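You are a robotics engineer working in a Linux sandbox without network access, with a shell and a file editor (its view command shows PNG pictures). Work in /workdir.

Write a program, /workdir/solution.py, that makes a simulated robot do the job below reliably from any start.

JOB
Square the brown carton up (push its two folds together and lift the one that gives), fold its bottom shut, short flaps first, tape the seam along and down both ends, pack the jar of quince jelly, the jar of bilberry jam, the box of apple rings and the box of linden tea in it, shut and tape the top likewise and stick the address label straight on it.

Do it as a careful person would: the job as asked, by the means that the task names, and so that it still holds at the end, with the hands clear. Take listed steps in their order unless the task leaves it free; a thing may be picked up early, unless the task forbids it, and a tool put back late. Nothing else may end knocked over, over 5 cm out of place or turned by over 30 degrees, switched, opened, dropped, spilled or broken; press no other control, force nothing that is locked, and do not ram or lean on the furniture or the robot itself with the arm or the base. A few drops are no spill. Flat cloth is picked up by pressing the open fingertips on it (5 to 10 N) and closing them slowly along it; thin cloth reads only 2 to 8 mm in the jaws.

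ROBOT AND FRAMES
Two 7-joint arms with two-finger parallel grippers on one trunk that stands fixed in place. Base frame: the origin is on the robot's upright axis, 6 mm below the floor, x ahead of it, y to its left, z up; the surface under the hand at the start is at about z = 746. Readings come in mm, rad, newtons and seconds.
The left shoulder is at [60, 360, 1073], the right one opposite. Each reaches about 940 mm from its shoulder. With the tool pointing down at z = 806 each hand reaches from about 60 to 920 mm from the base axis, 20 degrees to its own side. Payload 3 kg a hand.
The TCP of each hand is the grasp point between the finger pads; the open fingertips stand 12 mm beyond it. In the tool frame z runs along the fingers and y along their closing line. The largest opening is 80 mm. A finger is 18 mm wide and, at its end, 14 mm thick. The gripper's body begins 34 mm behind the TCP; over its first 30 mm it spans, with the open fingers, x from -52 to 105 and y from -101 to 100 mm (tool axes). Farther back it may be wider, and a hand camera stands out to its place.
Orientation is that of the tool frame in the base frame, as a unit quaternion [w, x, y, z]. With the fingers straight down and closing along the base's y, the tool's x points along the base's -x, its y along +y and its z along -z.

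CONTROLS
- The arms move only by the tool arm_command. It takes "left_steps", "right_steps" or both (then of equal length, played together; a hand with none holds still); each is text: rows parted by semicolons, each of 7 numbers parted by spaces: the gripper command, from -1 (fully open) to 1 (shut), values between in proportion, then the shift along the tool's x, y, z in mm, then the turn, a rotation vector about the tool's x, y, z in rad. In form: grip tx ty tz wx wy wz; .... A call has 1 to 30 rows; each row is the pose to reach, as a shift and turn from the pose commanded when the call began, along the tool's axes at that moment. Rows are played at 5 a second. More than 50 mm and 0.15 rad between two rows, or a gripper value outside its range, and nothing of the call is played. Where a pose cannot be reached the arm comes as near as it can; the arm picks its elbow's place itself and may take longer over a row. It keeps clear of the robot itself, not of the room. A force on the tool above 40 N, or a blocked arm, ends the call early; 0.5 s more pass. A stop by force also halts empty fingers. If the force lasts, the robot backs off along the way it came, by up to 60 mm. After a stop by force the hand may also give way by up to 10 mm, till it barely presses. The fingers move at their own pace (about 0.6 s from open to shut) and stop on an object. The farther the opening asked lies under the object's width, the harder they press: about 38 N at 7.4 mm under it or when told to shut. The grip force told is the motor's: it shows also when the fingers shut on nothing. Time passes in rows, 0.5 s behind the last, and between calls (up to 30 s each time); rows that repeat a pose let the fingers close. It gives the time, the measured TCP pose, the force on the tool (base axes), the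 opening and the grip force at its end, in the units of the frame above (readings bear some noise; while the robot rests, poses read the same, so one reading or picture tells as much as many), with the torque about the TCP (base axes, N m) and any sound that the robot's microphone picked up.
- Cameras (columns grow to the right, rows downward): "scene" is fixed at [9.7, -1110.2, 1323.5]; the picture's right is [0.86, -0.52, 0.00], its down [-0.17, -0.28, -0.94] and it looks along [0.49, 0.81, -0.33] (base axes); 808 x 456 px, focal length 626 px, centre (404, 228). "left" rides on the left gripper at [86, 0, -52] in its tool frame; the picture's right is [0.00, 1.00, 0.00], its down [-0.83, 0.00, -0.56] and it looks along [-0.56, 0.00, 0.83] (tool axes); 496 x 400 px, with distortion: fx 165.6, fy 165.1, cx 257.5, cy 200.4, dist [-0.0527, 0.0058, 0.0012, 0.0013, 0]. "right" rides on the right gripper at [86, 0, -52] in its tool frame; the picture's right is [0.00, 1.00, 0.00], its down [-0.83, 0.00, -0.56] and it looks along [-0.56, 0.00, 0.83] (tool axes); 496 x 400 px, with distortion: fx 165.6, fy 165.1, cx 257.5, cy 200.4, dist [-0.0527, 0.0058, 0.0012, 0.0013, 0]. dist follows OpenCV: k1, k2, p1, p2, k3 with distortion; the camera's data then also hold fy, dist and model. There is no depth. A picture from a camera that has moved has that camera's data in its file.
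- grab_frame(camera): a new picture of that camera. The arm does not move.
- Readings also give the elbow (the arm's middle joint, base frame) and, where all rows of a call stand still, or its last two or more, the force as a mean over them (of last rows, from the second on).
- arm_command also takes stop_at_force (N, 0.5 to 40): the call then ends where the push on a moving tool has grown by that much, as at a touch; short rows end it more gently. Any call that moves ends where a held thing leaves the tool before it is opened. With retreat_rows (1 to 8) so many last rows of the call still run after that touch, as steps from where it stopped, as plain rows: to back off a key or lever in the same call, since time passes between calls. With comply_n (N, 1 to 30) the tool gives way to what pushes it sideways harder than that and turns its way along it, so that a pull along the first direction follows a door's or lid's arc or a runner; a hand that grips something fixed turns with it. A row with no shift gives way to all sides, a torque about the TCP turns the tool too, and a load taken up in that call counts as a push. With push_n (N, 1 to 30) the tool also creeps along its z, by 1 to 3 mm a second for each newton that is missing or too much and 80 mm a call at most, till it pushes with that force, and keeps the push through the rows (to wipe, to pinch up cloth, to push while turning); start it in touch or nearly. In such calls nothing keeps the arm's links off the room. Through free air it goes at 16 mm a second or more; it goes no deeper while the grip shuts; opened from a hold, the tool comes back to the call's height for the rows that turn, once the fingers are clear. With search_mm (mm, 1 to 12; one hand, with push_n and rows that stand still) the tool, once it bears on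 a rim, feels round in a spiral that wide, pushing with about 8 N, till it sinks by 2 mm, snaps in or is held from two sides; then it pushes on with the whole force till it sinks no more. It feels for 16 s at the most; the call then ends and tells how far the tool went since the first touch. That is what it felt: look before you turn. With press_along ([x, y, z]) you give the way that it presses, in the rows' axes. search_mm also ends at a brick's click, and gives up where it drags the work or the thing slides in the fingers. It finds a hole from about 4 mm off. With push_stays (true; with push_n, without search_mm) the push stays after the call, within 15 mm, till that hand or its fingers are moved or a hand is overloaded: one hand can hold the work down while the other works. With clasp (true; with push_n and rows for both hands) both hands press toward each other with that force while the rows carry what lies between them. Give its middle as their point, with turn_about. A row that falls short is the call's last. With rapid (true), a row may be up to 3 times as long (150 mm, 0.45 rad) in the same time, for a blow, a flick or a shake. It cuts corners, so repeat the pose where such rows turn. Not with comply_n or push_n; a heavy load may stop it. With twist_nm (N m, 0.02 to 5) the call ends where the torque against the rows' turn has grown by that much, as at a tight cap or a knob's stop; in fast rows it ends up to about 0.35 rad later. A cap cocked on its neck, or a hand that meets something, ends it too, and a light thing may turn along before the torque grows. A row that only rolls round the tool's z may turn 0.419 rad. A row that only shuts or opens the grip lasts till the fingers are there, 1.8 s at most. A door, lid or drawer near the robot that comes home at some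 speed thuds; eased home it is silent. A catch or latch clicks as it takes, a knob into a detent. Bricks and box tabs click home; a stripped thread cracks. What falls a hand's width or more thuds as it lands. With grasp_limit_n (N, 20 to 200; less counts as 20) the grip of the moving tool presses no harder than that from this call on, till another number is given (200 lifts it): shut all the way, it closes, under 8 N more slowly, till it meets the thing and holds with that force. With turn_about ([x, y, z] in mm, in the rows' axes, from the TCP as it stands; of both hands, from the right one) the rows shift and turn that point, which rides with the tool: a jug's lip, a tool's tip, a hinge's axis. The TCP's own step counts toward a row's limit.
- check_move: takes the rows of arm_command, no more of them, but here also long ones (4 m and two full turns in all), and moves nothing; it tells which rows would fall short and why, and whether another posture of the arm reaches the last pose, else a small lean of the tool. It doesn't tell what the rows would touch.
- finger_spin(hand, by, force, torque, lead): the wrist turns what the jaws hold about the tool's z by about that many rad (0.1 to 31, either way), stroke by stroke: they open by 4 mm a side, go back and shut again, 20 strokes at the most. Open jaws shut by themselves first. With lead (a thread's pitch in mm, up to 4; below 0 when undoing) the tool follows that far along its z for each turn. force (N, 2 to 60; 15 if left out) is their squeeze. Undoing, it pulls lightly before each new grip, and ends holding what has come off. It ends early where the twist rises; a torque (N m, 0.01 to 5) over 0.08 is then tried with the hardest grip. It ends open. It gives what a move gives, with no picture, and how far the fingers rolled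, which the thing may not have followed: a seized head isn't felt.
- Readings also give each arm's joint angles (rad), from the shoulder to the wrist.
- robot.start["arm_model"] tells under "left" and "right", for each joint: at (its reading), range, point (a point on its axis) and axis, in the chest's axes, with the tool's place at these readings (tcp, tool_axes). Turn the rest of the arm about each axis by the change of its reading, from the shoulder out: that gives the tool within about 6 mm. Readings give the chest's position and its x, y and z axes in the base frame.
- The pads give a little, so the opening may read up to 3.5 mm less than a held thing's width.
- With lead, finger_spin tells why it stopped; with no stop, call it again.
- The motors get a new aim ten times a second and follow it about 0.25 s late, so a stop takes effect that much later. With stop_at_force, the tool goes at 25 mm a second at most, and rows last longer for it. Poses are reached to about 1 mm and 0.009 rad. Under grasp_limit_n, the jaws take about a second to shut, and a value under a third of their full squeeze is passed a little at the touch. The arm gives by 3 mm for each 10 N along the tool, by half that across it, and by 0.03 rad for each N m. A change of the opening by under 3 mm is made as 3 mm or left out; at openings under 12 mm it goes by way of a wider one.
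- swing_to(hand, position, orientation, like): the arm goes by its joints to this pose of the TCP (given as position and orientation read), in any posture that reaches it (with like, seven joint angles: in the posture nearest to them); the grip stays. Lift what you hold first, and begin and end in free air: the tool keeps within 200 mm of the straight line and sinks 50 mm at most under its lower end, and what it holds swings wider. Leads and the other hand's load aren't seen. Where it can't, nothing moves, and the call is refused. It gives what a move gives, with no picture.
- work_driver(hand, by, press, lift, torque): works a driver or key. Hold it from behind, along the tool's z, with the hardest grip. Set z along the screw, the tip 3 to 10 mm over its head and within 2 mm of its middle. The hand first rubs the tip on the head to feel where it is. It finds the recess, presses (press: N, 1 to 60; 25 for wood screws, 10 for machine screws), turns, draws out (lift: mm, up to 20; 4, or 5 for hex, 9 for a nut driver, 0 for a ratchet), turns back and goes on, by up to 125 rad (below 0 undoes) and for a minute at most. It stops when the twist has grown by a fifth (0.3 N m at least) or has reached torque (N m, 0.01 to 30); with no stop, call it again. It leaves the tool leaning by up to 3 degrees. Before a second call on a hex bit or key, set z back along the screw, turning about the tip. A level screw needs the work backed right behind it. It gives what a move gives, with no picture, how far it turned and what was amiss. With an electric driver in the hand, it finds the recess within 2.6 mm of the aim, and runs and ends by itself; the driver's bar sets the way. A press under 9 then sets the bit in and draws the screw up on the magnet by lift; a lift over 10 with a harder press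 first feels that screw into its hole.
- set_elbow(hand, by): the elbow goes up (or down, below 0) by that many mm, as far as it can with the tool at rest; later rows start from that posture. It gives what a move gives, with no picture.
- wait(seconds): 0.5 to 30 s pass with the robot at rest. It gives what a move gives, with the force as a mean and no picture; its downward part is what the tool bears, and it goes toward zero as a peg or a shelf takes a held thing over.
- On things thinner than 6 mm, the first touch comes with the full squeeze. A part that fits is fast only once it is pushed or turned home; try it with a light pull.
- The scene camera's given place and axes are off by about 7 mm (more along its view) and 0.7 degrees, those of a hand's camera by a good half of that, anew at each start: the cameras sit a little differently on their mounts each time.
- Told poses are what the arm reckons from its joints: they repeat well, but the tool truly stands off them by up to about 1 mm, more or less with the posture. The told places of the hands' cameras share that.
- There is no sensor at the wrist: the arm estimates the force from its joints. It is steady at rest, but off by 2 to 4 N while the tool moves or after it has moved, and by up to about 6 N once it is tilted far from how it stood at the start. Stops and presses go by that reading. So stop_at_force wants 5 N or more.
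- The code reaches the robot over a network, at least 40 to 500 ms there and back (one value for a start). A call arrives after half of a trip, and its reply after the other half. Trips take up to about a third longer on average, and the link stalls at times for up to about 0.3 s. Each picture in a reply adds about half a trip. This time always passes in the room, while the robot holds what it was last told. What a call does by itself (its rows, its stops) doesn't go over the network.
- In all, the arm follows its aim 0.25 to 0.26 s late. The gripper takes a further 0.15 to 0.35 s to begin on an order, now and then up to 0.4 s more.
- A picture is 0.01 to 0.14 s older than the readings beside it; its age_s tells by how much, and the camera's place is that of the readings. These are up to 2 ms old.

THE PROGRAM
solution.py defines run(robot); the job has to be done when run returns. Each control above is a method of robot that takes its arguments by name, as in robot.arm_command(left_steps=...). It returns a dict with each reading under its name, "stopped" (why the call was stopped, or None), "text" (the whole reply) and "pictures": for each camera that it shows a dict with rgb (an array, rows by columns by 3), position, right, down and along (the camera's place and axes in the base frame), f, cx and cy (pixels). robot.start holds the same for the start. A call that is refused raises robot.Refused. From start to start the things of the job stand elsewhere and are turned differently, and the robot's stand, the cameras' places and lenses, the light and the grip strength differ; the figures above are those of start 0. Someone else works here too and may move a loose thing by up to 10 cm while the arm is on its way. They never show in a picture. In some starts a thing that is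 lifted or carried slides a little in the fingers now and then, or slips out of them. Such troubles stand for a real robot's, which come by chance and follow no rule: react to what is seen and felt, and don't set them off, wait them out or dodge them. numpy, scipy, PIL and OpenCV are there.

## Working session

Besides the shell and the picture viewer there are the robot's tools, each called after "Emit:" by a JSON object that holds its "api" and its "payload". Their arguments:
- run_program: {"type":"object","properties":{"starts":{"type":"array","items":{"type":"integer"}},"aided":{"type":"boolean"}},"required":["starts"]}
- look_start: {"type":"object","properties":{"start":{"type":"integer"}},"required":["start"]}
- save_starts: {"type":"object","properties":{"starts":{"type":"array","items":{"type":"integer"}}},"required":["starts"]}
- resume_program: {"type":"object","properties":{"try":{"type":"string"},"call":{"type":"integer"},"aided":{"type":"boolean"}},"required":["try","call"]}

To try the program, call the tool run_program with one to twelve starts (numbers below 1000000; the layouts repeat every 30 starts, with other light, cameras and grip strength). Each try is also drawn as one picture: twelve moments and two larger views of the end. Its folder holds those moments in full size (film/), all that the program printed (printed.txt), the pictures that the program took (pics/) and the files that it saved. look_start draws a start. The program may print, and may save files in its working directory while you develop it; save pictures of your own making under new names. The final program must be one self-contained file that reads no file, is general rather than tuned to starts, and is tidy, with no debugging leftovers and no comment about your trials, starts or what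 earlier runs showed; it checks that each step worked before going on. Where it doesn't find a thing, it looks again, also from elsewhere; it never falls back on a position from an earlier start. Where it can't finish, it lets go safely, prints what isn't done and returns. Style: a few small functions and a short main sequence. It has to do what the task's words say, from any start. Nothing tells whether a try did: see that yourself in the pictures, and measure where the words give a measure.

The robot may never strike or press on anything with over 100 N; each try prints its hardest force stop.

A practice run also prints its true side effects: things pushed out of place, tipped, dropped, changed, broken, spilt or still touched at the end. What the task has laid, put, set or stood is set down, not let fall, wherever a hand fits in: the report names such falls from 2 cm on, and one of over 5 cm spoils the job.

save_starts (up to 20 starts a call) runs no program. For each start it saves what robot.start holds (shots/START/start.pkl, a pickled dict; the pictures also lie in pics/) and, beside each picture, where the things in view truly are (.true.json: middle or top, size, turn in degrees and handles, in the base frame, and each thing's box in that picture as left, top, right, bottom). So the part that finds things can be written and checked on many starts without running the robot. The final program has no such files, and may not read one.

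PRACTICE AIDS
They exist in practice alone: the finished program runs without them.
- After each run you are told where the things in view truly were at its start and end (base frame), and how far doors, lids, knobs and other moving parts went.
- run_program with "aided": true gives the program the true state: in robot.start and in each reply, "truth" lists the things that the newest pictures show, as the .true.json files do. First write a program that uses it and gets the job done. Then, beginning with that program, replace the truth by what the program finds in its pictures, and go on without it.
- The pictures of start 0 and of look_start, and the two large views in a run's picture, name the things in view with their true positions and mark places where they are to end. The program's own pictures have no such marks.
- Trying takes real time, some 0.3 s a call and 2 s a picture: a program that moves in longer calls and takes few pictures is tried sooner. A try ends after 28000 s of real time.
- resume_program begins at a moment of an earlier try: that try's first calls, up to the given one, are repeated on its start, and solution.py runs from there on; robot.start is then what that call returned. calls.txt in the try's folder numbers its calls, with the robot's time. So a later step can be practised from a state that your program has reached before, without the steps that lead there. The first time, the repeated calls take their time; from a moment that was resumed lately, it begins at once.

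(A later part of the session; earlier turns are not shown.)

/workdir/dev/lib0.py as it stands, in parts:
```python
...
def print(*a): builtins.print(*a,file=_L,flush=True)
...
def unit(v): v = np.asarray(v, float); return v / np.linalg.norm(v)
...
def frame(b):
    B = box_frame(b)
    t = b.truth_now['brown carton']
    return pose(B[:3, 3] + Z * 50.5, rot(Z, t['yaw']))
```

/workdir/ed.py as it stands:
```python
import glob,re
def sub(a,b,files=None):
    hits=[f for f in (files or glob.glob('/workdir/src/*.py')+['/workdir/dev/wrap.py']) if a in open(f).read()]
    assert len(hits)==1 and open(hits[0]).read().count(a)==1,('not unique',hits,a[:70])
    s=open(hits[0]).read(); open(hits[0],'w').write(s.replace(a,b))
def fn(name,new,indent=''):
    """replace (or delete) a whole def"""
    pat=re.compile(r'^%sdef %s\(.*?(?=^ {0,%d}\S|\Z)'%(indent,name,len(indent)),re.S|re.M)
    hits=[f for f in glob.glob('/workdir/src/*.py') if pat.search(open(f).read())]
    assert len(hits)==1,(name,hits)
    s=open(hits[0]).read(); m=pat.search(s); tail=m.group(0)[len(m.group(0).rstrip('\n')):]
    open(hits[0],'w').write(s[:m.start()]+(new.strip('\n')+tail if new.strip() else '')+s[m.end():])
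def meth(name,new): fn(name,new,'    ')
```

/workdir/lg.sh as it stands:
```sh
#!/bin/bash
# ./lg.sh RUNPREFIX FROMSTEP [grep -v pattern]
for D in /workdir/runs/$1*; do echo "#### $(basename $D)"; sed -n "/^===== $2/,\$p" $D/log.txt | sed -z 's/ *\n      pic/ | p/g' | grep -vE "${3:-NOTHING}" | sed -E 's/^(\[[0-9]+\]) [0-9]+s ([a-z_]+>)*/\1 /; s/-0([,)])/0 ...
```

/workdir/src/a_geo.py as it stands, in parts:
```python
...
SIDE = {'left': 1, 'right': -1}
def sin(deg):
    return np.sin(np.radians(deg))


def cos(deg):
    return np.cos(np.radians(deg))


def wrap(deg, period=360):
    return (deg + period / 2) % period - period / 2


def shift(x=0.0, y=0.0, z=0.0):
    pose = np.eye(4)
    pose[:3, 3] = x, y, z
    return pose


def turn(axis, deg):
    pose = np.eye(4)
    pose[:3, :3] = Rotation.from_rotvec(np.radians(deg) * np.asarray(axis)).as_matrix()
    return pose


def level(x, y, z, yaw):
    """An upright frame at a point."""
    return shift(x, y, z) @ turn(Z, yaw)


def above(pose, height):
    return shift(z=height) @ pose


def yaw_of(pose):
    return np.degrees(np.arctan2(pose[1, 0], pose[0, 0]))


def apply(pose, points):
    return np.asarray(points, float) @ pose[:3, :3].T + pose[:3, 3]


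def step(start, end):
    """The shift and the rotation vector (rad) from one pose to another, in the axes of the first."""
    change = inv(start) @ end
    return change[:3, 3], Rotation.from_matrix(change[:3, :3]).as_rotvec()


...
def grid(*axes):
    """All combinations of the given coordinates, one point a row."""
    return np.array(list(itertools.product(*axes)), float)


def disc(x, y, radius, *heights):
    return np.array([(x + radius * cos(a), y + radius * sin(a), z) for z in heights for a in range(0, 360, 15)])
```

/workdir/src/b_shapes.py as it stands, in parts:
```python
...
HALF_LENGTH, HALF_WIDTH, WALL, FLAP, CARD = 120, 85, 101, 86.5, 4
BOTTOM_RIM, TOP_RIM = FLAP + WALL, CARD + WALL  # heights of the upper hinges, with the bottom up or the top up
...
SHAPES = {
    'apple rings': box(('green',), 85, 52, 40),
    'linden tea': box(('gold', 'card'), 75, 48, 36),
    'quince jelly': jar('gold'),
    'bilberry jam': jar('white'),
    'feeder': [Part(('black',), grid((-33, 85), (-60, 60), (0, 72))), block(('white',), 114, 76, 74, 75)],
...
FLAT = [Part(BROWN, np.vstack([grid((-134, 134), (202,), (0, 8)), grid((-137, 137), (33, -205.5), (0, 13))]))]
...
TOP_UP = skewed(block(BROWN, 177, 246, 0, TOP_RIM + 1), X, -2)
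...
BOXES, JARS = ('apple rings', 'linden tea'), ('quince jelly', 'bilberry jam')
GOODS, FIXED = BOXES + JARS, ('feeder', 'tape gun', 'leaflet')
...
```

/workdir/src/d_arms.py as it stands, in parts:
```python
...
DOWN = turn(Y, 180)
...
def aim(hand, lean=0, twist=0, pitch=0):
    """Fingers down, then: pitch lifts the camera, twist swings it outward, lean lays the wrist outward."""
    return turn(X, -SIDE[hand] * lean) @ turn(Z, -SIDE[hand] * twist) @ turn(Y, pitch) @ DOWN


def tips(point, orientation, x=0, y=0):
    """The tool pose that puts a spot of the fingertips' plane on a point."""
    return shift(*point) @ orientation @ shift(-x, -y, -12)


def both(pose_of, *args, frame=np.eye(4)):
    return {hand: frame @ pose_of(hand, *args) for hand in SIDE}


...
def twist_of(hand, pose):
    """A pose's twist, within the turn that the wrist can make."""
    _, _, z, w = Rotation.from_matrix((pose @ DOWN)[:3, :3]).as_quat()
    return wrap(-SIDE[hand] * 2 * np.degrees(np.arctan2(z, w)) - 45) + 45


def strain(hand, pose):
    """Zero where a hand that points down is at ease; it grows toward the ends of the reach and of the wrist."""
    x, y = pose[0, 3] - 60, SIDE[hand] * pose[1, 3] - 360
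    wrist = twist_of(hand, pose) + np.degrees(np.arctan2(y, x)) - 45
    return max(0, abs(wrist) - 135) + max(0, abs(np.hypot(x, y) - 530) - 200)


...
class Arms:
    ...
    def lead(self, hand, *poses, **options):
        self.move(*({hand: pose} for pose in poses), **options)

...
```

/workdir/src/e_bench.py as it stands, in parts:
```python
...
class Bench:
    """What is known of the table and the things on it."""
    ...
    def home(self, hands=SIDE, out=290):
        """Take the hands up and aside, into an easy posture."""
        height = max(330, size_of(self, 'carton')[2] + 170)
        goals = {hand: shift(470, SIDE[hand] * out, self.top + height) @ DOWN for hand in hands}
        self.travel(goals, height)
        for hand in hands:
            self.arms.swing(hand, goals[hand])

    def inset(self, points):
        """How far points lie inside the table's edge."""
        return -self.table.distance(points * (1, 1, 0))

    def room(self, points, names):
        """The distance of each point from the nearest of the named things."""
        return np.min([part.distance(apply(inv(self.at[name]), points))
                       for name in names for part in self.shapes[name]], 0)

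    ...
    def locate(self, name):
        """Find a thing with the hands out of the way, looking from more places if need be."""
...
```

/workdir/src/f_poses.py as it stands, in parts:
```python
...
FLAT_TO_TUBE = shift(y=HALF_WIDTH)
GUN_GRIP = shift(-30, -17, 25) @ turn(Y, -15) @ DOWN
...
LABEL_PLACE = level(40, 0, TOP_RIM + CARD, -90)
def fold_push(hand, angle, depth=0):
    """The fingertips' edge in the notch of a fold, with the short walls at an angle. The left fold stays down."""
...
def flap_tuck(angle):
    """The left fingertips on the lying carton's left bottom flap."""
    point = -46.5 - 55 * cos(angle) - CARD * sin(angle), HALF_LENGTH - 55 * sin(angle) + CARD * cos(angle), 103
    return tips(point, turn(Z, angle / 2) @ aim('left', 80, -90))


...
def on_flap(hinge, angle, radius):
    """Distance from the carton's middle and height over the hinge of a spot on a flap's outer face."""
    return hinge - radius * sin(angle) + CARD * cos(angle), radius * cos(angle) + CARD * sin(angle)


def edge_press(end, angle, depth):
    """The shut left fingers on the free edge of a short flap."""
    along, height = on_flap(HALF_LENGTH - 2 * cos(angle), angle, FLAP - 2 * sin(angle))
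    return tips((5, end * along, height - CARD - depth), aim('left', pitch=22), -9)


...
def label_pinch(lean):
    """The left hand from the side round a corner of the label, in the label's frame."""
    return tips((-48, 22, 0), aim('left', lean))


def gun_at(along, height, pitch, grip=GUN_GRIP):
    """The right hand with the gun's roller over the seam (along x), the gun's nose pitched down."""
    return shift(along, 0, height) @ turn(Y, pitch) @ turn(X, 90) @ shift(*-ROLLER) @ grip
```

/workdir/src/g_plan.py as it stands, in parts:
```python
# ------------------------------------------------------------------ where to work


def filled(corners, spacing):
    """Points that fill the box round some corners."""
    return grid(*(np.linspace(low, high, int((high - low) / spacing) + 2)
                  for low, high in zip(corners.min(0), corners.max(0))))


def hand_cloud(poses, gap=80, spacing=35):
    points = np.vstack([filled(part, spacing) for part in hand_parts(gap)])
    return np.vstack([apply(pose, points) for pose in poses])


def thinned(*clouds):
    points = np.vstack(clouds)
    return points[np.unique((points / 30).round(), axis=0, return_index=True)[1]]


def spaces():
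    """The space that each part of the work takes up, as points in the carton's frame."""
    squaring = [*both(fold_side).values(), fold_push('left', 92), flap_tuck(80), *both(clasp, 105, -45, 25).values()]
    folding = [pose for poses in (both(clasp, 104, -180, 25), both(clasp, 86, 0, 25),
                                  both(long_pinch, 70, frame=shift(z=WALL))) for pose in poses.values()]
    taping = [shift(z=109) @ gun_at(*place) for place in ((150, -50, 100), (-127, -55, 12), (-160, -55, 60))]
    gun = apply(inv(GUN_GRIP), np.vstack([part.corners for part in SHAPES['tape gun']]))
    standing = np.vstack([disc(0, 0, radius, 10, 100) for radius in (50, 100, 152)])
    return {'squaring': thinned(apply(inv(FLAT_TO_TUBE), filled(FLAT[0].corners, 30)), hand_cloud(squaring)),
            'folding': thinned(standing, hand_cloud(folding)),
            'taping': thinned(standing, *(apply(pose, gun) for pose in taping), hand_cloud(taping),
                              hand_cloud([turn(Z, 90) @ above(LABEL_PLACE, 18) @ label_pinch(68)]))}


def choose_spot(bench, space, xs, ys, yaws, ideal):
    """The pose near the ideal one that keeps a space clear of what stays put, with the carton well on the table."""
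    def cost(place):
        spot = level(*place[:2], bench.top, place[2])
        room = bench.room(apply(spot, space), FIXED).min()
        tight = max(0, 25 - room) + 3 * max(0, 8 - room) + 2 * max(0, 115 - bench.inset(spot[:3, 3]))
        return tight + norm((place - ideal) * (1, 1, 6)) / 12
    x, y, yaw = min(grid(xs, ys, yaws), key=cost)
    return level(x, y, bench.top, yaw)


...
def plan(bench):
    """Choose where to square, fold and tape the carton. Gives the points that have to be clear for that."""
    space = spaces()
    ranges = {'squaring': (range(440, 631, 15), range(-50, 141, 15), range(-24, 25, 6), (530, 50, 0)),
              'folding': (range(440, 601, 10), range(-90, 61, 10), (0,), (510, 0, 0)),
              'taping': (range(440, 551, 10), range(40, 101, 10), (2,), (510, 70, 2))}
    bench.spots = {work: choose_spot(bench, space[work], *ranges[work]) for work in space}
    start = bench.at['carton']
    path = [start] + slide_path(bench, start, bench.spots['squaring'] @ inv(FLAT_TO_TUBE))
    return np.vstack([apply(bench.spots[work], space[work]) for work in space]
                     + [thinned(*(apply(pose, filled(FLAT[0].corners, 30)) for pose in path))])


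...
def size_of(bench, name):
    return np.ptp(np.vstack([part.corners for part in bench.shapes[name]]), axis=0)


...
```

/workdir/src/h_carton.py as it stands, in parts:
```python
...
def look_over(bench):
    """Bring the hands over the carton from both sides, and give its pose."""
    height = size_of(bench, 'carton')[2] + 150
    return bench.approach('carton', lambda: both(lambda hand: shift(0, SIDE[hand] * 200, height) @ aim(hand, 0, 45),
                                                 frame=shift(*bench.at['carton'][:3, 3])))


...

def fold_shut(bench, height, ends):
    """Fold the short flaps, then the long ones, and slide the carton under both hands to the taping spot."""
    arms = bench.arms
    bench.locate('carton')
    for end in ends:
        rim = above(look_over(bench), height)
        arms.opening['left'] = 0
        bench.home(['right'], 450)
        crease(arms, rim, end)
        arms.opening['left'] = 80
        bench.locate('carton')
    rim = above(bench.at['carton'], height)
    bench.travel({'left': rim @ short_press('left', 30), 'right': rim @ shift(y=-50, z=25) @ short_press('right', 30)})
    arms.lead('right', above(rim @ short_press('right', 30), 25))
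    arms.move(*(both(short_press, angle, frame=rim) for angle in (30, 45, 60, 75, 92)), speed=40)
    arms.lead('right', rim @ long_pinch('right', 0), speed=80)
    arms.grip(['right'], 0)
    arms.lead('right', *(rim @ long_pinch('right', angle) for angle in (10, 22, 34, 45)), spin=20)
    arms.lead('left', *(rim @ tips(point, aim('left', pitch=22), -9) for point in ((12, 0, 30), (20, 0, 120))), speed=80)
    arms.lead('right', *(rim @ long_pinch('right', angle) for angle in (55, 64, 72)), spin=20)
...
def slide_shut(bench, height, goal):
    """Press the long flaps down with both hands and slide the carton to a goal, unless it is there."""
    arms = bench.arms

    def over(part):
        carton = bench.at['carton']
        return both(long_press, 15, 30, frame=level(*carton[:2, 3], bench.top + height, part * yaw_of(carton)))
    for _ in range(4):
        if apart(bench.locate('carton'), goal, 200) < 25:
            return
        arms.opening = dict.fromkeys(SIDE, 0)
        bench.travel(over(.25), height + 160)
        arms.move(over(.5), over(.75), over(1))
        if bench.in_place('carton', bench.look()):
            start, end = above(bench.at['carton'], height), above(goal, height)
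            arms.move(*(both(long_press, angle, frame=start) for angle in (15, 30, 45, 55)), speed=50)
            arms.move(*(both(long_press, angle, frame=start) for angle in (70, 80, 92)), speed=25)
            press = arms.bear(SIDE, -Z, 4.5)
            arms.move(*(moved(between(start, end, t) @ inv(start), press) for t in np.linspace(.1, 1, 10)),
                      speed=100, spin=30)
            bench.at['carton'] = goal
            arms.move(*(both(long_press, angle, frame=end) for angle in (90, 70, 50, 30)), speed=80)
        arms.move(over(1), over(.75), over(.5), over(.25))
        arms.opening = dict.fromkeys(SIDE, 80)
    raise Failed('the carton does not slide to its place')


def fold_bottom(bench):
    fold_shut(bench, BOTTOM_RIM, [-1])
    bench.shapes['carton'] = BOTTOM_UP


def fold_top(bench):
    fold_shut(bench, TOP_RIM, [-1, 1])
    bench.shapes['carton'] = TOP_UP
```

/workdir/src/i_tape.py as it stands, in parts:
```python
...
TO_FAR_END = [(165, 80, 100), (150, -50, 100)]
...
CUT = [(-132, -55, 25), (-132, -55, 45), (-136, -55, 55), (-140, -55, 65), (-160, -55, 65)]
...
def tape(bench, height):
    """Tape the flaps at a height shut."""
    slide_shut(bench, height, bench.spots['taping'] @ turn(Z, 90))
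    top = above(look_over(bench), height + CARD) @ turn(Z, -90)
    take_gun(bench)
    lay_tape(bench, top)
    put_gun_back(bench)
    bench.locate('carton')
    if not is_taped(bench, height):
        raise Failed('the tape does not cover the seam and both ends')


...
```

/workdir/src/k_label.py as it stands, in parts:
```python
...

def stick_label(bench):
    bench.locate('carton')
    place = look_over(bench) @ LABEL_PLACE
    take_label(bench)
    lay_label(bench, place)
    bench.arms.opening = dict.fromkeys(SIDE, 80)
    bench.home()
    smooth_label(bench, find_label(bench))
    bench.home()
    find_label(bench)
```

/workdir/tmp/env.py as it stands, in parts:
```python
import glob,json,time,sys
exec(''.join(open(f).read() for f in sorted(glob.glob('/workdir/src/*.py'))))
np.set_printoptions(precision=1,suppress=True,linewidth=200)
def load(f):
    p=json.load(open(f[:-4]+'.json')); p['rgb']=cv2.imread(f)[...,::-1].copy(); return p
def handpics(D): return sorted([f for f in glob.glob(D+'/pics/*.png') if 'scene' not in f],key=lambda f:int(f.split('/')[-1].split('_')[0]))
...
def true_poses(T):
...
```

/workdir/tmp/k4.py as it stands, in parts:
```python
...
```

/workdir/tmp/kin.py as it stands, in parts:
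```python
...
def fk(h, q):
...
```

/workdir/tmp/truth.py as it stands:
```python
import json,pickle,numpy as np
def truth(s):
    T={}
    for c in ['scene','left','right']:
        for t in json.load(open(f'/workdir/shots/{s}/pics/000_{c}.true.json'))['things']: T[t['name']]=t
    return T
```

```bash
cd /workdir && cat > tmp/k6.py <<'E'
from k4 import *
import multiprocessing as mp
S=np.array([60,-360,1073.1])
def swivel(q):
    P=kin.fk('right',q)[1]; a=kin.unit(P[5]-S); e=P[3]-S; u=kin.unit(Z-a*a[2]); return np.degrees(np.arctan2(e@np.cross(a,u),e@u))
def solve(T,psi,q):
    def res(q):
        F=kin.fk('right',q)[0]; m,s=step(F,T); return np.r_[m/300,s,(swivel(q)-psi)/100]
    r=least_squares(res,q,method='lm'); return r.x
def one(a):
    x,y,yaw=a; r=[]
    for z in (750+191,730+191,750+109):
        top=level(x,y,z,yaw); q=np.array([1.2,-.5,-.1,2.8,2.7,.8,-1.1])
        for p in [(-135,-11,12),(-130,-55,12),(-160,-55,65)]:
            q=solve(top@gun_at(*p),PSI,q); r.append(q[3:5])
    return np.max(r,0)
if __name__=='__main__':
  for q in ([1.482,-0.476,-0.38,2.941,2.861,0.813,-1.227],[1.079,-0.284,0.099,2.791,2.866,0.841,-0.946],[2.546,-1.082,-1.428,1.648,2.838,-0.572,-1.321]): print(swivel(np.array(q)))
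  T=level(490,70,940,6)@gun_at(-130,-55,12); q=np.array([1.2,-.5,-.1,2.8,2.7,.8,-1.1])
  for psi in range(-30,61,15): q=solve(T,psi,q); print(psi,q)
  xs=(450,480,510,540); ys=(40,70,100,130,160); PSI=8
  with mp.Pool(2) as p:
   for yaw in (2,6,10,14,18):
    R=p.map(one,[(x,y,yaw) for x in xs for y in ys])
    print('yaw',yaw,ys)
    for i,x in enumerate(xs): print(x,' | '.join('%.2f %.2f'%tuple(r) for r in R[5*i:5*i+5]))
E
cd tmp && time OMP_NUM_THREADS=1 python3 k6.py
```

```text
10.13575319856211
-1.6214777176166744
71.49037908891731
-30 [-0.06 -0.52  1.43  3.01  3.06  1.34 -0.83]
-15 [ 0.11 -0.29  1.13  3.    2.93  1.31 -1.06]
0 [ 1.11 -0.13  0.    2.98  2.82  1.24 -1.28]
15 [ 2.17 -0.28 -1.17  2.97  2.73  1.15 -1.49]
30 [ 2.35 -0.52 -1.46  2.94  2.66  1.04 -1.71]
45 [ 2.38 -0.78 -1.6   2.91  2.62  0.91 -1.94]
60 [ 2.37 -1.03 -1.7   2.88  2.61  0.78 -2.18]
yaw 2 (40, 70, 100, 130, 160)
450 3.07 3.09 | 2.98 3.12 | 2.89 3.15 | 2.80 3.17 | 2.70 3.19
480 3.04 2.96 | 2.95 3.00 | 2.86 3.04 | 2.77 3.07 | 2.68 3.10
510 3.00 2.84 | 2.91 2.89 | 2.83 2.94 | 2.74 2.98 | 2.65 3.01
540 2.95 2.73 | 2.87 2.79 | 2.79 2.84 | 2.71 2.89 | 2.62 2.92
yaw 6 (40, 70, 100, 130, 160)
450 3.12 2.92 | 3.03 2.96 | 2.94 3.00 | 2.85 3.03 | 2.76 3.06
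480 3.08 2.78 | 3.00 2.84 | 2.91 2.89 | 2.83 2.93 | 2.74 2.96
510 3.04 2.66 | 2.96 2.73 | 2.88 2.78 | 2.79 2.83 | 2.71 2.87
540 2.99 2.55 | 2.92 2.62 | 2.84 2.69 | 2.75 2.74 | 2.67 2.78
yaw 10 (40, 70, 100, 130, 160)
450 3.17 2.73 | 3.08 2.79 | 2.99 2.84 | 2.91 2.88 | 2.82 2.91
480 3.13 2.59 | 3.04 2.66 | 2.96 2.72 | 2.88 2.77 | 2.79 2.81
510 3.08 2.46 | 3.00 2.55 | 2.92 2.62 | 2.84 2.67 | 2.75 2.72
540 3.03 2.36 | 2.95 2.45 | 2.88 2.52 | 2.80 2.58 | 2.71 2.63
yaw 14 (40, 70, 100, 130, 160)
450 3.21 2.51 | 3.12 2.60 | 3.04 2.66 | 2.95 2.71 | 2.87 2.76
480 3.17 2.37 | 3.08 2.47 | 3.00 2.54 | 2.92 2.60 | 2.83 2.65
510 3.11 2.25 | 3.04 2.36 | 2.96 2.44 | 2.88 2.50 | 2.80 2.56
540 3.05 2.16 | 2.98 2.26 | 2.91 2.34 | 2.83 2.41 | 2.75 2.47
yaw 18 (40, 70, 100, 130, 160)
450 3.26 2.27 | 3.16 2.38 | 3.08 2.47 | 2.99 2.53 | 2.91 2.59
480 3.20 2.14 | 3.11 2.26 | 3.03 2.35 | 2.95 2.42 | 2.87 2.49
510 3.13 2.04 | 3.06 2.16 | 2.98 2.25 | 2.91 2.33 | 2.83 2.39
540 3.05 1.96 | 2.99 2.07 | 2.92 2.17 | 2.85 2.24 | 2.78 2.31
real	0m14.603s
user	0m25.953s
sys	0m0.130s
```

```bash
cd /workdir && cat tmp/t5.py | head -30; cat > tmp/k7.py <<'E'
from env import *
from truth import truth
class R: start={h+k:v for h in SIDE for k,v in (('_position',[0,0,0]),('_orientation',[1,0,0,0]))}
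def true_bench(s):
    zt,P=true_poses(truth(s)); b=Bench(R); b.top=zt; P['carton']=P.pop('flat carton'); b.at=P; return b
if __name__=='__main__':
  sp=spaces()['taping']
  for s in range(30):
    b=true_bench(s); o=[]
    for lim4,lim5 in ((2.97,2.68),(3.0,2.76)):
      best=[]
      for x,y,yaw in grid(range(430,561,10),range(40,171,10),range(4,21,2)):
        if 2.92-.0013*(x-510)-.0028*(y-100)+.0115*(yaw-10)>lim4 or 2.62-.0035*(x-510)+.002*(y-100)-.043*(yaw-10)>lim5: continue
        r=b.room(apply(level(x,y,b.top,yaw),sp),FIXED).min(); best.append((min(r,25)-norm((x-510,y-100,6*(yaw-10)))/40,r,x,y,yaw))
      o.append('%4.0f (%d,%d,%d)'%max(best)[1:])
    print(s,'feeder',b.at['feeder'][:2,3],'leaf',b.at['leaflet'][:2,3].round(),*o)
E
cd tmp && time OMP_NUM_THREADS=1 python3 k7.py
```

```text
from env import *
import json,re
class Fake:
    start={h+k:v for h in SIDE for k,v in(('_position',[0,0,0]),('_orientation',[1,0,0,0]))}
exec(re.search(r'def thaw.*?(?=^def run)',open('/workdir/dev/wrap.py').read(),re.S|re.M).group(0))
def bench_of(run,step):
    b=Bench(Fake()); vars(b).update(thaw(json.load(open(glob.glob('/workdir/runs/%s*/state_%s.json'%(run,step))[0]))['bench'])); return b
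def views_of(b,fs,gap=80): return [View(hand_of(f),load(f),gap,b.mounts[hand_of(f)]) for f in fs]
def S(P,q): return '%s %.1f q%.2f |'%(P[:2,3],yaw_of(P),q)
if __name__=='__main__':
  b=bench_of('047','tape_bottom')
  fs=handpics('/workdir/runs/047_start1'); print([f.split('/')[-1] for f in fs[-22:]][:8])
  b.shapes['carton']=BOTTOM_UP[0]; vs=views_of(b,fs[-18:-16]); print(S(*b.search('carton',vs,level(510,70,740,92))))
  fs=handpics('/workdir/runs/046_start1'); print([f.split('/')[-1] for f in fs[-12:]])
  for pair in (fs[-10:-8],fs[-8:-6],fs[-10:-6],fs[-3:-2]):
    vs=views_of(b,pair); print(*[S(*fit(f,vs,level(510,70,b.top,92))) for f in BOTTOM_UP])Traceback (most recent call last):
  File "/workdir/tmp/k7.py", line 14, in <module>
    r=b.room(apply(level(x,y,b.top,yaw),sp),FIXED).min(); best.append((min(r,25)-norm((x-510,y-100,6*(yaw-10)))/40,r,x,y,yaw))
      ~~~~~~^^^^^^^^^^^^^^^^^^^^^^^^^^^^^^^^^^^^^^
  File "<string>", line 528, in room
KeyError: 'tape gun'

real	0m0.397s
user	0m0.345s
sys	0m0.044s
```

```bash
cd /workdir && sed -i "s/,sp),FIXED)/,sp),[n for n in FIXED if n in b.at])/" tmp/k7.py; cd tmp && time OMP_NUM_THREADS=1 python3 k7.py
```

```text
0 feeder [699. 223.] leaf [ 857. -231.]   27 (500,90,10)   27 (500,90,10)
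1 feeder [606. 296.] leaf [ 699. -266.]   26 (530,70,6)   27 (500,80,10)Traceback (most recent call last):
  File "/workdir/tmp/k7.py", line 16, in <module>
    print(s,'feeder',b.at['feeder'][:2,3],'leaf',b.at['leaflet'][:2,3].round(),*o)
                                                 ~~~~^^^^^^^^^^^
KeyError: 'leaflet'

real	0m1.090s
user	0m1.032s
sys	0m0.043s
```

```bash
cd /workdir && cat tmp/truth.py; sed -i "s/b.at\['leaflet'\]\[:2,3\].round()/b.at.get('leaflet',np.eye(4))[:2,3].round()/" tmp/k7.py; cd tmp && time OMP_NUM_THREADS=1 python3 k7.py
```

```text
import json,pickle,numpy as np
def truth(s):
    T={}
    for c in ['scene','left','right']:
        for t in json.load(open(f'/workdir/shots/{s}/pics/000_{c}.true.json'))['things']: T[t['name']]=t
    return T
0 feeder [699. 223.] leaf [ 857. -231.]   27 (500,90,10)   27 (500,90,10)
1 feeder [606. 296.] leaf [ 699. -266.]   26 (530,70,6)   27 (500,80,10)
2 feeder [675. 151.] leaf [0. 0.]   25 (440,160,20)   24 (470,90,10)
3 feeder [650. 348.] leaf [ 743. -131.]   52 (510,100,10)   52 (510,100,10)
4 feeder [673. 248.] leaf [ 670. -131.]   16 (430,160,18)   19 (430,150,16)
5 feeder [751. 377.] leaf [0. 0.]  109 (510,100,10)  109 (510,100,10)
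6 feeder [730. 309.] leaf [791.  -8.]   64 (510,100,10)   64 (510,100,10)
7 feeder [686. 355.] leaf [716. -57.]   26 (480,110,12)   27 (480,100,10)
8 feeder [703. 247.] leaf [ 790. -112.]   26 (510,90,10)   26 (510,90,10)
9 feeder [713. 178.] leaf [ 744. -128.]   24 (500,100,10)   27 (500,60,6)
10 feeder [738. 176.] leaf [0. 0.]   24 (510,90,10)   26 (500,60,6)
11 feeder [726. 256.] leaf [644. -90.]   24 (450,150,16)   24 (450,150,16)
12 feeder [676. 232.] leaf [ 744. -274.]   25 (490,100,12)   25 (490,100,10)
13 feeder [742. 166.] leaf [0. 0.]   24 (510,100,10)   25 (530,60,4)
14 feeder [747. 255.] leaf [0. 0.]   27 (510,100,10)   27 (510,100,10)
15 feeder [746. 316.] leaf [0. 0.]   70 (510,100,10)   70 (510,100,10)
16 feeder [785. 201.] leaf [0. 0.]   25 (520,90,8)   27 (510,90,8)
17 feeder [628. 380.] leaf [800. -12.]   72 (510,100,10)   72 (510,100,10)
18 feeder [591. 269.] leaf [0. 0.]   16 (550,40,4)   18 (540,40,4)
19 feeder [614. 296.] leaf [781. -65.]   26 (530,70,6)   30 (500,80,10)
20 feeder [623. 318.] leaf [0. 0.]   28 (510,100,10)   28 (510,100,10)
21 feeder [672. 272.] leaf [0. 0.]   26 (510,90,10)   26 (510,90,10)
22 feeder [705. 192.] leaf [0. 0.]   25 (520,80,8)   25 (520,80,8)
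23 feeder [517. 383.] leaf [ 667. -160.]   29 (480,110,12)   26 (490,120,10)
24 feeder [499. 383.] leaf [ 718. -100.]   26 (510,100,10)   26 (510,100,10)
25 feeder [687. 307.] leaf [0. 0.]   43 (510,100,10)   43 (510,100,10)
26 feeder [561. 247.] leaf [ 732. -112.]   -5 (560,40,4)   -2 (540,40,4)
27 feeder [673. 325.] leaf [0. 0.]   61 (510,100,10)   61 (510,100,10)
28 feeder [580. 324.] leaf [692. -38.]   26 (490,100,12)   27 (490,100,10)
29 feeder [806. 325.] leaf [853. -27.]   91 (510,100,10)   91 (510,100,10)
real	0m9.140s
user	0m8.961s
sys	0m0.058s
```

```bash
cd /workdir && python3 - <<'E'
from ed import *
fn('spaces','''
def spaces():
    """The space that each part of the work takes up, as points in the carton's frame."""
    squaring = [*both(fold_side).values(), fold_push('left', 92), flap_tuck(80), *both(clasp, 105, -45, 25).values()]
    folding = [pose for poses in (both(clasp, 104, -180, 25), both(clasp, 86, 0, 25),
                                  both(long_pinch, 70, frame=shift(z=WALL))) for pose in poses.values()]
    labelling = [turn(Z, 90) @ above(LABEL_PLACE, 18) @ label_pinch(68)]
    taping = [level(0, 0, TOP_RIM + CARD, -90) @ gun_at(*place) for place in (TO_FAR_END[-1], CUT[0], CUT[-1])]
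    gun = apply(inv(GUN_GRIP), np.vstack([part.corners for part in SHAPES['tape gun']]))
    return {'squaring': thinned(apply(inv(FLAT_TO_TUBE), filled(FLAT[0].corners, 30)), hand_cloud(squaring)),
            'folding': thinned(*(disc(0, 0, r, 10, 100) for r in (50, 100, 152)), hand_cloud(folding + labelling)),
            'taping': thinned(filled(TOP_UP[0].corners, 30), *(apply(pose, gun) for pose in taping), hand_cloud(taping))}
''')
fn('choose_spot','''
def choose_spot(bench, space, places, ideal):
    """The place near the ideal one that keeps a space clear of what stays put, with the carton well on the table."""
    def cost(place):
        spot = level(*place[:2], bench.top, place[2])
        room = bench.room(apply(spot, space), FIXED).min()
        tight = max(0, 25 - room) + 3 * max(0, 8 - room) + 2 * max(0, 115 - bench.inset(spot[:3, 3]))
        return tight + norm(np.subtract(place, ideal) * (1, 1, 6)) / 12
    x, y, yaw = min(places, key=cost)
    return level(x, y, bench.top, yaw)
''')
sub('''    ranges = {'squaring': (range(440, 631, 15), range(-50, 141, 15), range(-24, 25, 6), (530, 50, 0)),
              'folding': (range(440, 601, 10), range(-90, 61, 10), (0,), (510, 0, 0)),
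              'taping': (range(440, 551, 10), range(40, 101, 10), (2,), (510, 70, 2))}
    bench.spots = {work: choose_spot(bench, space[work], *ranges[work]) for work in space}
''','''    bench.spots = {work: choose_spot(bench, space[work], *PLACES[work]) for work in space}
''')
sub('''# ------------------------------------------------------------------ where to work

''','''# ------------------------------------------------------------------ where to work

# The places (x, y, yaw) of the carton at which the arms can do each part of the work, and the ideal one.
# For taping they lie on an arc about the right shoulder, where neither the wrist nor the elbow comes to its end.
PLACES = {'squaring': (grid(range(440, 631, 15), range(-50, 141, 15), range(-24, 25, 6)), (530, 50, 0)),
          'folding': (grid(range(440, 601, 10), range(-90, 61, 10), (0,)), (510, 0, 0)),
          'taping': ([(60 + r * cos(a), r * sin(a) - 360, a + 54) for r in range(620, 671, 10) for a in range(34, 58)],
                     (510, 90, 99))}

''')
fn('edge_press','''
def edge_press(hand, angle, depth):
    """Shut fingers on the free edge of the short flap on the hand's side."""
    along, height = on_flap(HALF_LENGTH - 2 * cos(angle), angle, FLAP - 2 * sin(angle))
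    return tips((5, SIDE[hand] * along, height - CARD - depth), aim(hand, pitch=22), -9)
''')
fn('crease','''
def crease(bench, hand, height):
    """Fold a short flap down by its edge, so that it stays half shut."""
    arms = bench.arms
    rim = above(look_over(bench), height)

    def press(*places, **pace):
        arms.lead(hand, *(rim @ edge_press(hand, *place) for place in places), **pace)
    arms.opening[hand] = 0
    bench.home(set(SIDE) - {hand}, 450)
    press((0, -50), (0, -8))
    press((0, 3), speed=20)
    press(*((angle, 3 - min(angle, 40) / 30) for angle in range(10, 91, 10)), (90, 8), speed=40)
    press(*((angle, 0) for angle in (90, 75, 60, 45, 35)), (35, -50), speed=80)
    arms.opening[hand] = 80
''')
sub('''def fold_shut(bench, height, ends):
    """Fold the short flaps, then the long ones, and slide the carton under both hands to the taping spot."""
    arms = bench.arms
    bench.locate('carton')
    for end in ends:
        rim = above(look_over(bench), height)
        arms.opening['left'] = 0
        bench.home(['right'], 450)
        crease(arms, rim, end)
        arms.opening['left'] = 80
        bench.locate('carton')
''','''def fold_shut(bench, height, upright):
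    """Crease the short flaps that still stand upright, hold both down, and fold the long ones over them."""
    arms = bench.arms
    bench.locate('carton')
    for hand in upright:
        crease(bench, hand, height)
        bench.locate('carton')
''')
sub("BOTTOM_RIM, [-1])","BOTTOM_RIM, ['right'])"); sub("TOP_RIM, [-1, 1])","TOP_RIM, ['right', 'left'])")
sub("bench.spots['taping'] @ turn(Z, 90))","bench.spots['taping'])")
sub("goal, 200) < 25:","goal, 300) < 20:")
sub('''def stick_label(bench):
    bench.locate('carton')
''','''def stick_label(bench):
    slide_shut(bench, TOP_RIM, bench.spots['folding'] @ turn(Z, 90))
''')
E
W=200 ./lg.sh 061_start6 survey 'bear|travel[^#]*$|grip:[^#]*$' | tail -22;  W=200 ./lg.sh 061_start10 make_room 'bear|travel[^#]*$|grip:[^#]*$' | tail -52
```

```text
top 739.0 [739.0] apple rings(430.6,-261.3,-12.2) linden tea(644.9,291.1,86.8) quince jelly(438.6,267.0,27.7) bilberry jam(545.7,-266.6,11.6) feeder(730.7,309.2,4.7) tape gun(611.9,-446.4,16.8) leafle
===== make_room call 20 t 18.6
 [25] see quince jelly True (.79) (438.6,267.1,31.4) true (439,267,770,25,0)
[26] take:808 L(438,267,796) g64 
[29] deliver:852 L(600,460,797) g43 
[31] deliver:854 L(600,460,871) g63 
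 [32] see quince jelly True (.74) (600.0,460.8,33.9) true (600,461,770,25,0)
 [37] see bilberry jam True (.95) (544.8,-266.9,12.1) true (546,-266,770,-114,0)
[38] take:808 R(545,-267,796) g64 
[41] deliver:852 R(720,-300,796) g43 
[43] deliver:854 R(720,-299,871) g63 
 [44] see bilberry jam True (.96) (719.9,-300.2,9.4) true (721,-299,770,-114,0)
 [49] see apple rings True (.89) (430.7,-261.6,-12.1) true (431,-262,759,168,0)
[50] take:808 R(430,-262,774) g72 
[53] deliver:852 R(400,-420,774) g50 
[55] deliver:854 R(400,-420,849) g70 
 [56] see apple rings True (.96) (400.3,-419.7,-12.1) true (400,-420,759,168,0)
 [61] see linden tea True (.61) (644.6,290.9,86.8) true (645,291,757,267,0)
[62] take:808 L(648,290,825) g68 ## stopped in row 5 (left hand): the force on the tool passed its limit at 54 N (the readings are from after the stop); the commanded pose is now the measured one
 q [[0.194, 0.497, -0.073, 2.093, 0.063, 0.504, -1.548], [0.161, -0.396, 0.01, 2.489, 0.0, 1.049, 0.168]]
FAILED make_room stopped in row 5 (left hand): the force on the tool passed its limit at 54 N (the readings are from after the stop); the commanded pose is now the measured one
END w=2 flat(541.0,3.1,-30.0)
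 [32] see quince jelly True (.78) (680.5,359.7,8.7) true (680,360,772,-3,0)
 [37] see apple rings True (.99) (520.0,-349.4,-16.4) true (519,-350,761,164,0)
[38] take:808 R(520,-350,775) g72 
[40] travel:851 R(519,-350,905) g12 ## stopped in row 4 (right hand): the held thing left the tool; the commanded pose is now the measured one
 q [[0.127, -0.396, 0.04, 2.487, 0.016, 1.052, 0.155], [0.04, 0.024, -0.017, 2.534, 0.005, 0.581, 0.302]]
 [45] see apple rings True (.99) (516.7,-347.4,-11.5) true (517,-347,761,169,0)
 [47] see apple rings True (.88) (516.9,-346.2,-11.2) true (517,-347,761,169,0)
[48] take:808 R(517,-346,775) g72 
[51] deliver:852 R(420,-420,776) g51 
[53] deliver:854 R(420,-420,850) g71 
 [54] see apple rings True (.90) (420.1,-419.8,-11.1) true (420,-420,761,169,0)
 [59] see linden tea True (.51) (611.7,250.8,57.0) true (611,250,759,237,0)
[60] take:808 L(614,250,777) e(2,-1,6) F(-4,1,16) g68 
[63] deliver:852 L(781,421,778) e(1,1,7) F(-6,0,14) g46 
[65] deliver:854 L(780,420,847) g66 
 [66] see linden tea True (.51) (780.7,421.1,-3.4) true (779,421,759,177,0)
squaring(530.0,40.0,6.0) room 24 folding(530.0,0.0,0.0) room 46 taping(530.0,40.0,2.0) room 25
===== square_up call 66 t 122.5
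 [71] see carton True (.77) (552.1,-111.9,-16.3) true w=2 flat(551.7,-112.3,-17.0)
 [74] see carton True (.64) (552.2,-112.3,-16.8) true w=2 flat(551.7,-112.3,-17.0)
[75] slide_flat:886 L(573,-10,777) g0 R(532,-214,776) g0 
[76] slide_flat:887 L(573,-10,766) e(0,0,2) F(-3,2,6) g0 R(532,-214,767) e(0,0,3) F(-2,1,7) g0 
[79] slide_flat:889 L(519,56,765) e(0,-1,3) F(-1,-4,7) g0 R(559,-147,768) e(0,0,3) F(-1,-3,6) g0 
[80] slide_flat:890 L(519,57,792) g0 R(559,-146,795) g0 
 [85] see carton True (.44) (543.9,-109.1,4.5) true w=2 flat(538.3,-47.7,4.0)
 [88] see carton True (.43) (544.0,-110.5,4.2) true w=2 flat(538.3,-47.7,4.0)
[89] slide_flat:886 L(546,-5,776) g0 R(543,-213,776) g0 
[90] slide_flat:887 L(546,-5,768) e(0,0,3) F(-4,1,10) g0 R(543,-213,767) e(0,0,2) F(-1,0,4) g0 
[91] slide_flat:889 L(538,58,768) e(1,-1,4) F(0,-1,7) g0 R(540,-149,767) e(0,-1,2) F(1,-2,4) g0 
[92] slide_flat:890 L(537,59,794) g0 R(540,-148,794) g0 
 [97] see carton False (.34) (544.0,-110.5,4.2) true w=2 flat(533.1,16.1,6.0)
 [97] see carton True (.75) (531.9,16.6,6.3) true w=2 flat(533.1,16.1,6.0)
 [100] see carton True (.65) (531.6,19.4,5.8) true w=2 flat(533.1,16.1,6.0)
[101] slide_flat:886 L(532,120,777) g0 R(532,-87,776) g0 
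[102] slide_flat:887 L(532,120,766) e(0,0,2) F(-1,1,4) g0 R(533,-87,768) e(1,0,3) F(-2,0,8) g0 
[105] slide_flat:889 L(540,60,765) e(1,1,3) F(-2,5,7) g0 R(539,-147,768) e(1,1,3) F(0,1,6) g0 
[106] slide_flat:890 L(539,59,792) g0 R(539,-148,795) g0 
 [111] see carton True (.39) (533.2,8.7,6.8) true w=2 flat(541.1,-41.9,6.0)
 [114] see carton True (.48) (534.6,0.2,6.2) true w=2 flat(541.1,-41.9,6.0)
[115] slide_flat:886 L(533,113,777) g0 R(534,-95,777) g0 
[116] slide_flat:887 L(532,113,765) g0 R(534,-95,768) e(0,0,3) F(-3,-1,8) g0 
[119] slide_flat:889 L(540,60,764) e(1,1,3) F(-3,3,7) g0 R(539,-147,768) e(1,1,3) F(-2,3,6) g0 
[120] slide_flat:890 L(540,59,791) g0 R(538,-148,795) g0 
 [125] see carton False (.33) (534.6,0.2,6.2) true w=2 flat(546.7,-93.8,5.0)
 [125] see carton True (.78) (546.3,-93.7,5.6) true w=2 flat(546.7,-93.8,5.0)
 [128] see carton True (.68) (546.3,-93.9,5.2) true w=2 flat(546.7,-93.8,5.0)
[129] slide_flat:886 L(547,10,777) g0 R(546,-198,777) g0 
[130] slide_flat:887 L(547,10,767) e(0,0,2) F(-2,-1,5) g0 R(546,-197,767) e(0,0,3) F(-1,-1,8) g0 
[133] slide_flat:889 L(539,58,765) e(1,-1,3) F(-2,-2,7) g0 R(540,-149,768) e(1,-1,3) F(2,-5,7) g0 
[134] slide_flat:890 L(538,59,792) g0 R(539,-148,795) g0 
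FAILED square_up the flat carton does not slide to its place
END w=2 flat(539.7,-46.8,5.0)
```

```bash
cd /workdir && cat > tmp/k8.py <<'E'
from k7 import *
for s in range(30):
    b=true_bench(s)
    for name in BOXES:
        if name not in b.at: continue
        hand='left' if b.at[name][1,3]>0 else 'right'; o=[]
        for lean in (0,10,15,20):
            G=[b.at[name]@level(0,0,size_of(b,name)[2]-5,yaw)@turn(X,sg*lean)@DOWN for yaw in (0,180) for sg in (1,-1)]
            o.append(max(b.room(hand_cloud([g,above(g,60)],size_of(b,name)[1]+16,6),set(b.at)-{name,*JARS}).min()-strain(hand,g) for g in G))
        if o[0]<8: print(s,name,np.round(o),(inv(b.at['feeder'])@b.at[name])[:2,3],wrap(yaw_of(inv(b.at['feeder'])@b.at[name]),180).round())
E
cd tmp; python3 k8.py; cd ..; rm -f tmp/m.png; ./show.py 061_start6 2 400 left:-2 scene:-1
```

```text
1 apple rings [-39. -32. -29. -26.] [-320.8 -580.2] -20.0
5 linden tea [ 1.  5. 10. 14.] [-134.6   69.2] 52.0
6 linden tea [-7. -7. -7. -6.] [-86.2 -10.5] 82.0
10 linden tea [ 1.  5. 12. 18.] [-146.8    8.3] 84.0
11 apple rings [-47. -43. -38. -35.] [-206.4 -623.7] -51.0
13 linden tea [ 1.  4.  9. 14.] [-135.4   46.1] 45.0
15 linden tea [ 3. 11. 15. 22.] [-165.4  -47.4] 80.0
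18 apple rings [-4. -2.  2.  5.] [-277.3 -599.1] -20.0
18 linden tea [-7. -0.  1.  2.] [-103.1   15. ] -54.0
20 apple rings [-16. -15. -15. -12.] [-363.4 -530.6] 13.0
20 linden tea [ 1.  5. 11. 16.] [-143.6    6. ] -51.0
21 apple rings [ 5. 14. 19. 21.] [-242.4 -591.4] -4.0
23 apple rings [-26. -26. -22. -18.] [  -0.6 -701. ] -1.0
23 linden tea [-1. -1. -1.  0.] [ 246.7 -217.6] 42.0
24 apple rings [-41. -26. -20. -14.] [ 171.5 -684.7] 46.0
24 linden tea [-32. -29. -27. -25.] [-125.2 -172.3] -67.0
25 linden tea [-7. -3. -3. -2.] [-69.9 -98.5] -52.0
26 apple rings [-43. -34. -30. -27.] [-244.7 -589.8] -4.0Traceback (most recent call last):
  File "/workdir/./show.py", line 6, in <module>
    D=runs[int(a)] if a.startswith('-') else [r for r in runs if int(os.path.basename(r).split('_')[0])==int(a)][0]
                                                                                                         ~~~^^^
ValueError: invalid literal for int() with base 10: '061_start6'
```

View /workdir/tmp/m.png

```text
The path /workdir/tmp/m.png does not exist. Please provide a valid path.
```

```bash
cd /workdir && cat show.py | head -12; sed -i "s/else \[r for r in runs if int(os.path.basename(r).split('_')\[0\])==int(a)\]\[0\]/else [r for r in runs if (os.path.basename(r)==a if '_' in a else int(os.path.basename(r).split('_')[0])==int(a))][0]/" show.py; cat > tmp/k8.py <<'E'
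from k7 import *
for s,name in ((1,0),(11,0),(18,0),(20,0),(23,0),(23,1),(24,0),(24,1),(26,0),(25,1),(18,1)):
    b=true_bench(s); name=BOXES[name]
    hand='left' if b.at[name][1,3]>0 else 'right'
    for yaw in (0,180):
        g=b.at[name]@level(0,0,size_of(b,name)[2]-5,yaw)@DOWN; c=hand_cloud([g,above(g,60)],size_of(b,name)[1]+16,6)
        print(s,name,b.at[name][:2,3].round(),round(twist_of(hand,g)),'strain',round(strain(hand,g)),[(n,round(b.room(c,[n]).min())) for n in b.at if n!=name and b.room(c,[n]).min()<10],end=' | ')
    print()
E
cd tmp; python3 k8.py; cd ..; rm -f tmp/m.png; ./show.py 061_start6 2 400 left:-2 scene:-1
```

```text
#!/usr/bin/env python3
"""show.py [run-index-from-end] cols scale pattern...   montage of pictures of a run"""
import sys,glob,cv2,numpy as np,os
runs=sorted(glob.glob('/workdir/runs/*'),key=lambda r:int(os.path.basename(r).split('_')[0]))
a=sys.argv[1]
D=runs[int(a)] if a.startswith('-') else [r for r in runs if int(os.path.basename(r).split('_')[0])==int(a)][0]
cols=int(sys.argv[2]); H=int(sys.argv[3])
allf=sorted(glob.glob(D+'/pics/*.png'),key=lambda f:int(os.path.basename(f).split('_')[0]))
fs=[]
for p in sys.argv[4:]:
    if ':' in p and p.split(':')[0] in('scene','left','right','all'):
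        c,*sl=p.split(':'); l=[f for f in allf if (c=='all' or c in os.path.basename(f)) and '/000_' not in f]
1 apple rings [ 337. -310.] -15 strain 49 [] | 1 apple rings [ 337. -310.] 165 strain 49 [] | 
11 apple rings [ 301. -245.] -73 strain 71 [] | 11 apple rings [ 301. -245.] 107 strain 63 [] | 
18 apple rings [ 367. -352.] 165 strain 23 [] | 18 apple rings [ 367. -352.] -15 strain 23 [] | 
20 apple rings [ 337. -258.] 201 strain 36 [] | 20 apple rings [ 337. -258.] 21 strain 35 [] | 
23 apple rings [ 335. -294.] -16 strain 47 [] | 23 apple rings [ 335. -294.] 164 strain 47 [] | 
23 linden tea [699. 109.] -27 strain 0 [('leaflet', -1)] | 23 linden tea [699. 109.] 153 strain 0 [('leaflet', -1)] | 
24 apple rings [ 317. -299.] 17 strain 66 [] | 24 apple rings [ 317. -299.] 197 strain 70 [] | 
24 linden tea [306. 293.] -84 strain 84 [] | 24 linden tea [306. 293.] 96 strain 75 [] | 
26 apple rings [ 337. -351.] -2 strain 53 [] | 26 apple rings [ 337. -351.] 178 strain 53 [] | 
25 linden tea [580. 251.] 79 strain 0 [('feeder', -7)] | 25 linden tea [580. 251.] -101 strain 23 [('feeder', -7)] | 
18 linden tea [487. 275.] -131 strain 52 [('quince jelly', 9), ('feeder', -7)] | 18 linden tea [487. 275.] 49 strain 0 [('feeder', -7)] | 
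```

View /workdir/tmp/m.png

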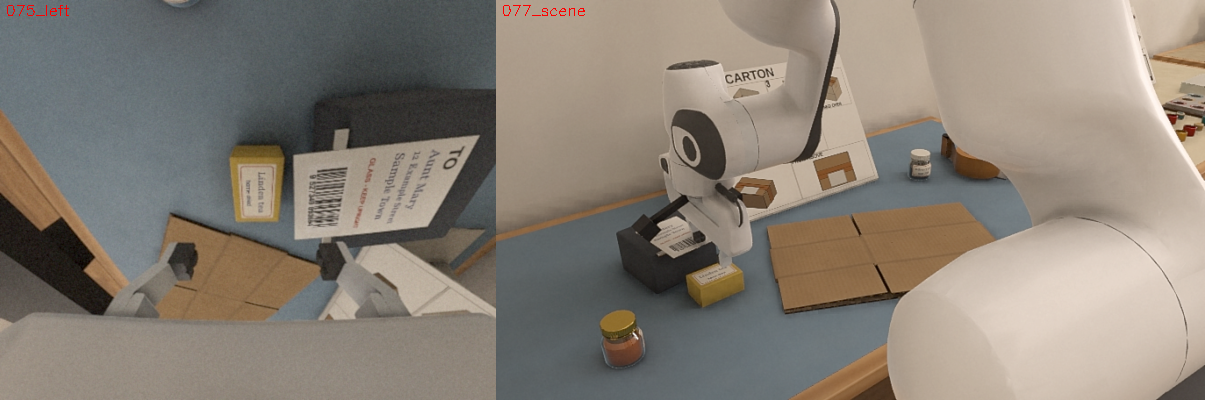

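```bash
cd /workdir && W=220 ./lg.sh 061_start9 tape_bottom | tail -8; grep -h "left the tool" runs/*/log.txt | cut -c1-150; grep -l "left the tool" runs/*/log.txt; ls runs/061_start13; grep -E "bilberry" runs/061_start13/log.txt | cut -c1-260; grep "^squaring" runs/061_start13/log.txt
```

```text
[176] take:808 R(451,-509,774) g42 
[177] grip:810 R(451,-509,774) g30 
[178] take:811 R(467,-510,774) g30 
[179] grip:812 R(467,-510,774) g22 
[180] take_gun:1052 R(466,-509,938) g0 ## stopped in row 6 (right hand): the held thing left the tool; the commanded pose is now the measured one
 q [[0.143, -0.431, 0.023, 2.421, 0.009, 1.15, 0.161], [0.089, -0.202, -0.476, 2.763, 0.03, 0.318, -0.433]]
FAILED tape_bottom stopped in row 6 (right hand): the held thing left the tool; the commanded pose is now the measured one
END fb=52 bb=52 w=88 c(500.0,70.0,886.0) yaw-88
[65] t=563.4  STOP stopped in row 5 (left hand): the held thing left the tool; the commanded pose is now the measured one
[6] t=564.0  STOP stopped in row 3 (left hand): the held thing left the tool; the commanded pose is now the measured one
[29] 54s deliver>travel:813 L(385,204,956) e(0,0,0) F(-1,1,0) g36 ## stopped in row 4 (left hand): the held thing left the tool; the commanded pose is
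[40] 75s deliver>travel:851 R(519,-350,905) e(0,0,0) F(-1,1,0) g12 ## stopped in row 4 (right hand): the held thing left the tool; the commanded pose 
[180] 363s tape_bottom>tape>take_gun:1052 R(466,-509,938) e(0,0,0) F(-1,0,-0) g0 ## stopped in row 6 (right hand): the held thing left the tool; the c
FAILED tape_bottom stopped in row 6 (right hand): the held thing left the tool; the commanded pose is now the measured one
runs/032_start5/log.txt
runs/033_start5/log.txt
runs/038_start2/log.txt
runs/061_start10/log.txt
runs/061_start9/log.txt
calls.txt
film
film.png
log.txt
pics
printed.txt
solution.py
state_fold_bottom.json
state_make_room.json
state_square_up.json
state_stand_up.json
state_survey.json
state_tape_bottom.json
truth.json
top 743.3 [742.0] apple rings(436.5,-398.7,1.9) linden tea(597.9,167.5,64.1) quince jelly(478.6,196.7,14.5) bilberry jam(395.8,-736.5,18.8) feeder(741.2,166.1,18.0) tape gun(546.1,-575.2,6.7) leaflet(751.0,-175.5,-21.7) carton(575.6,-162.8,-19.8)
squaring(530.0,55.0,0.0) room 36 folding(520.0,0.0,0.0) room 47 taping(520.0,60.0,2.0) room 27
```

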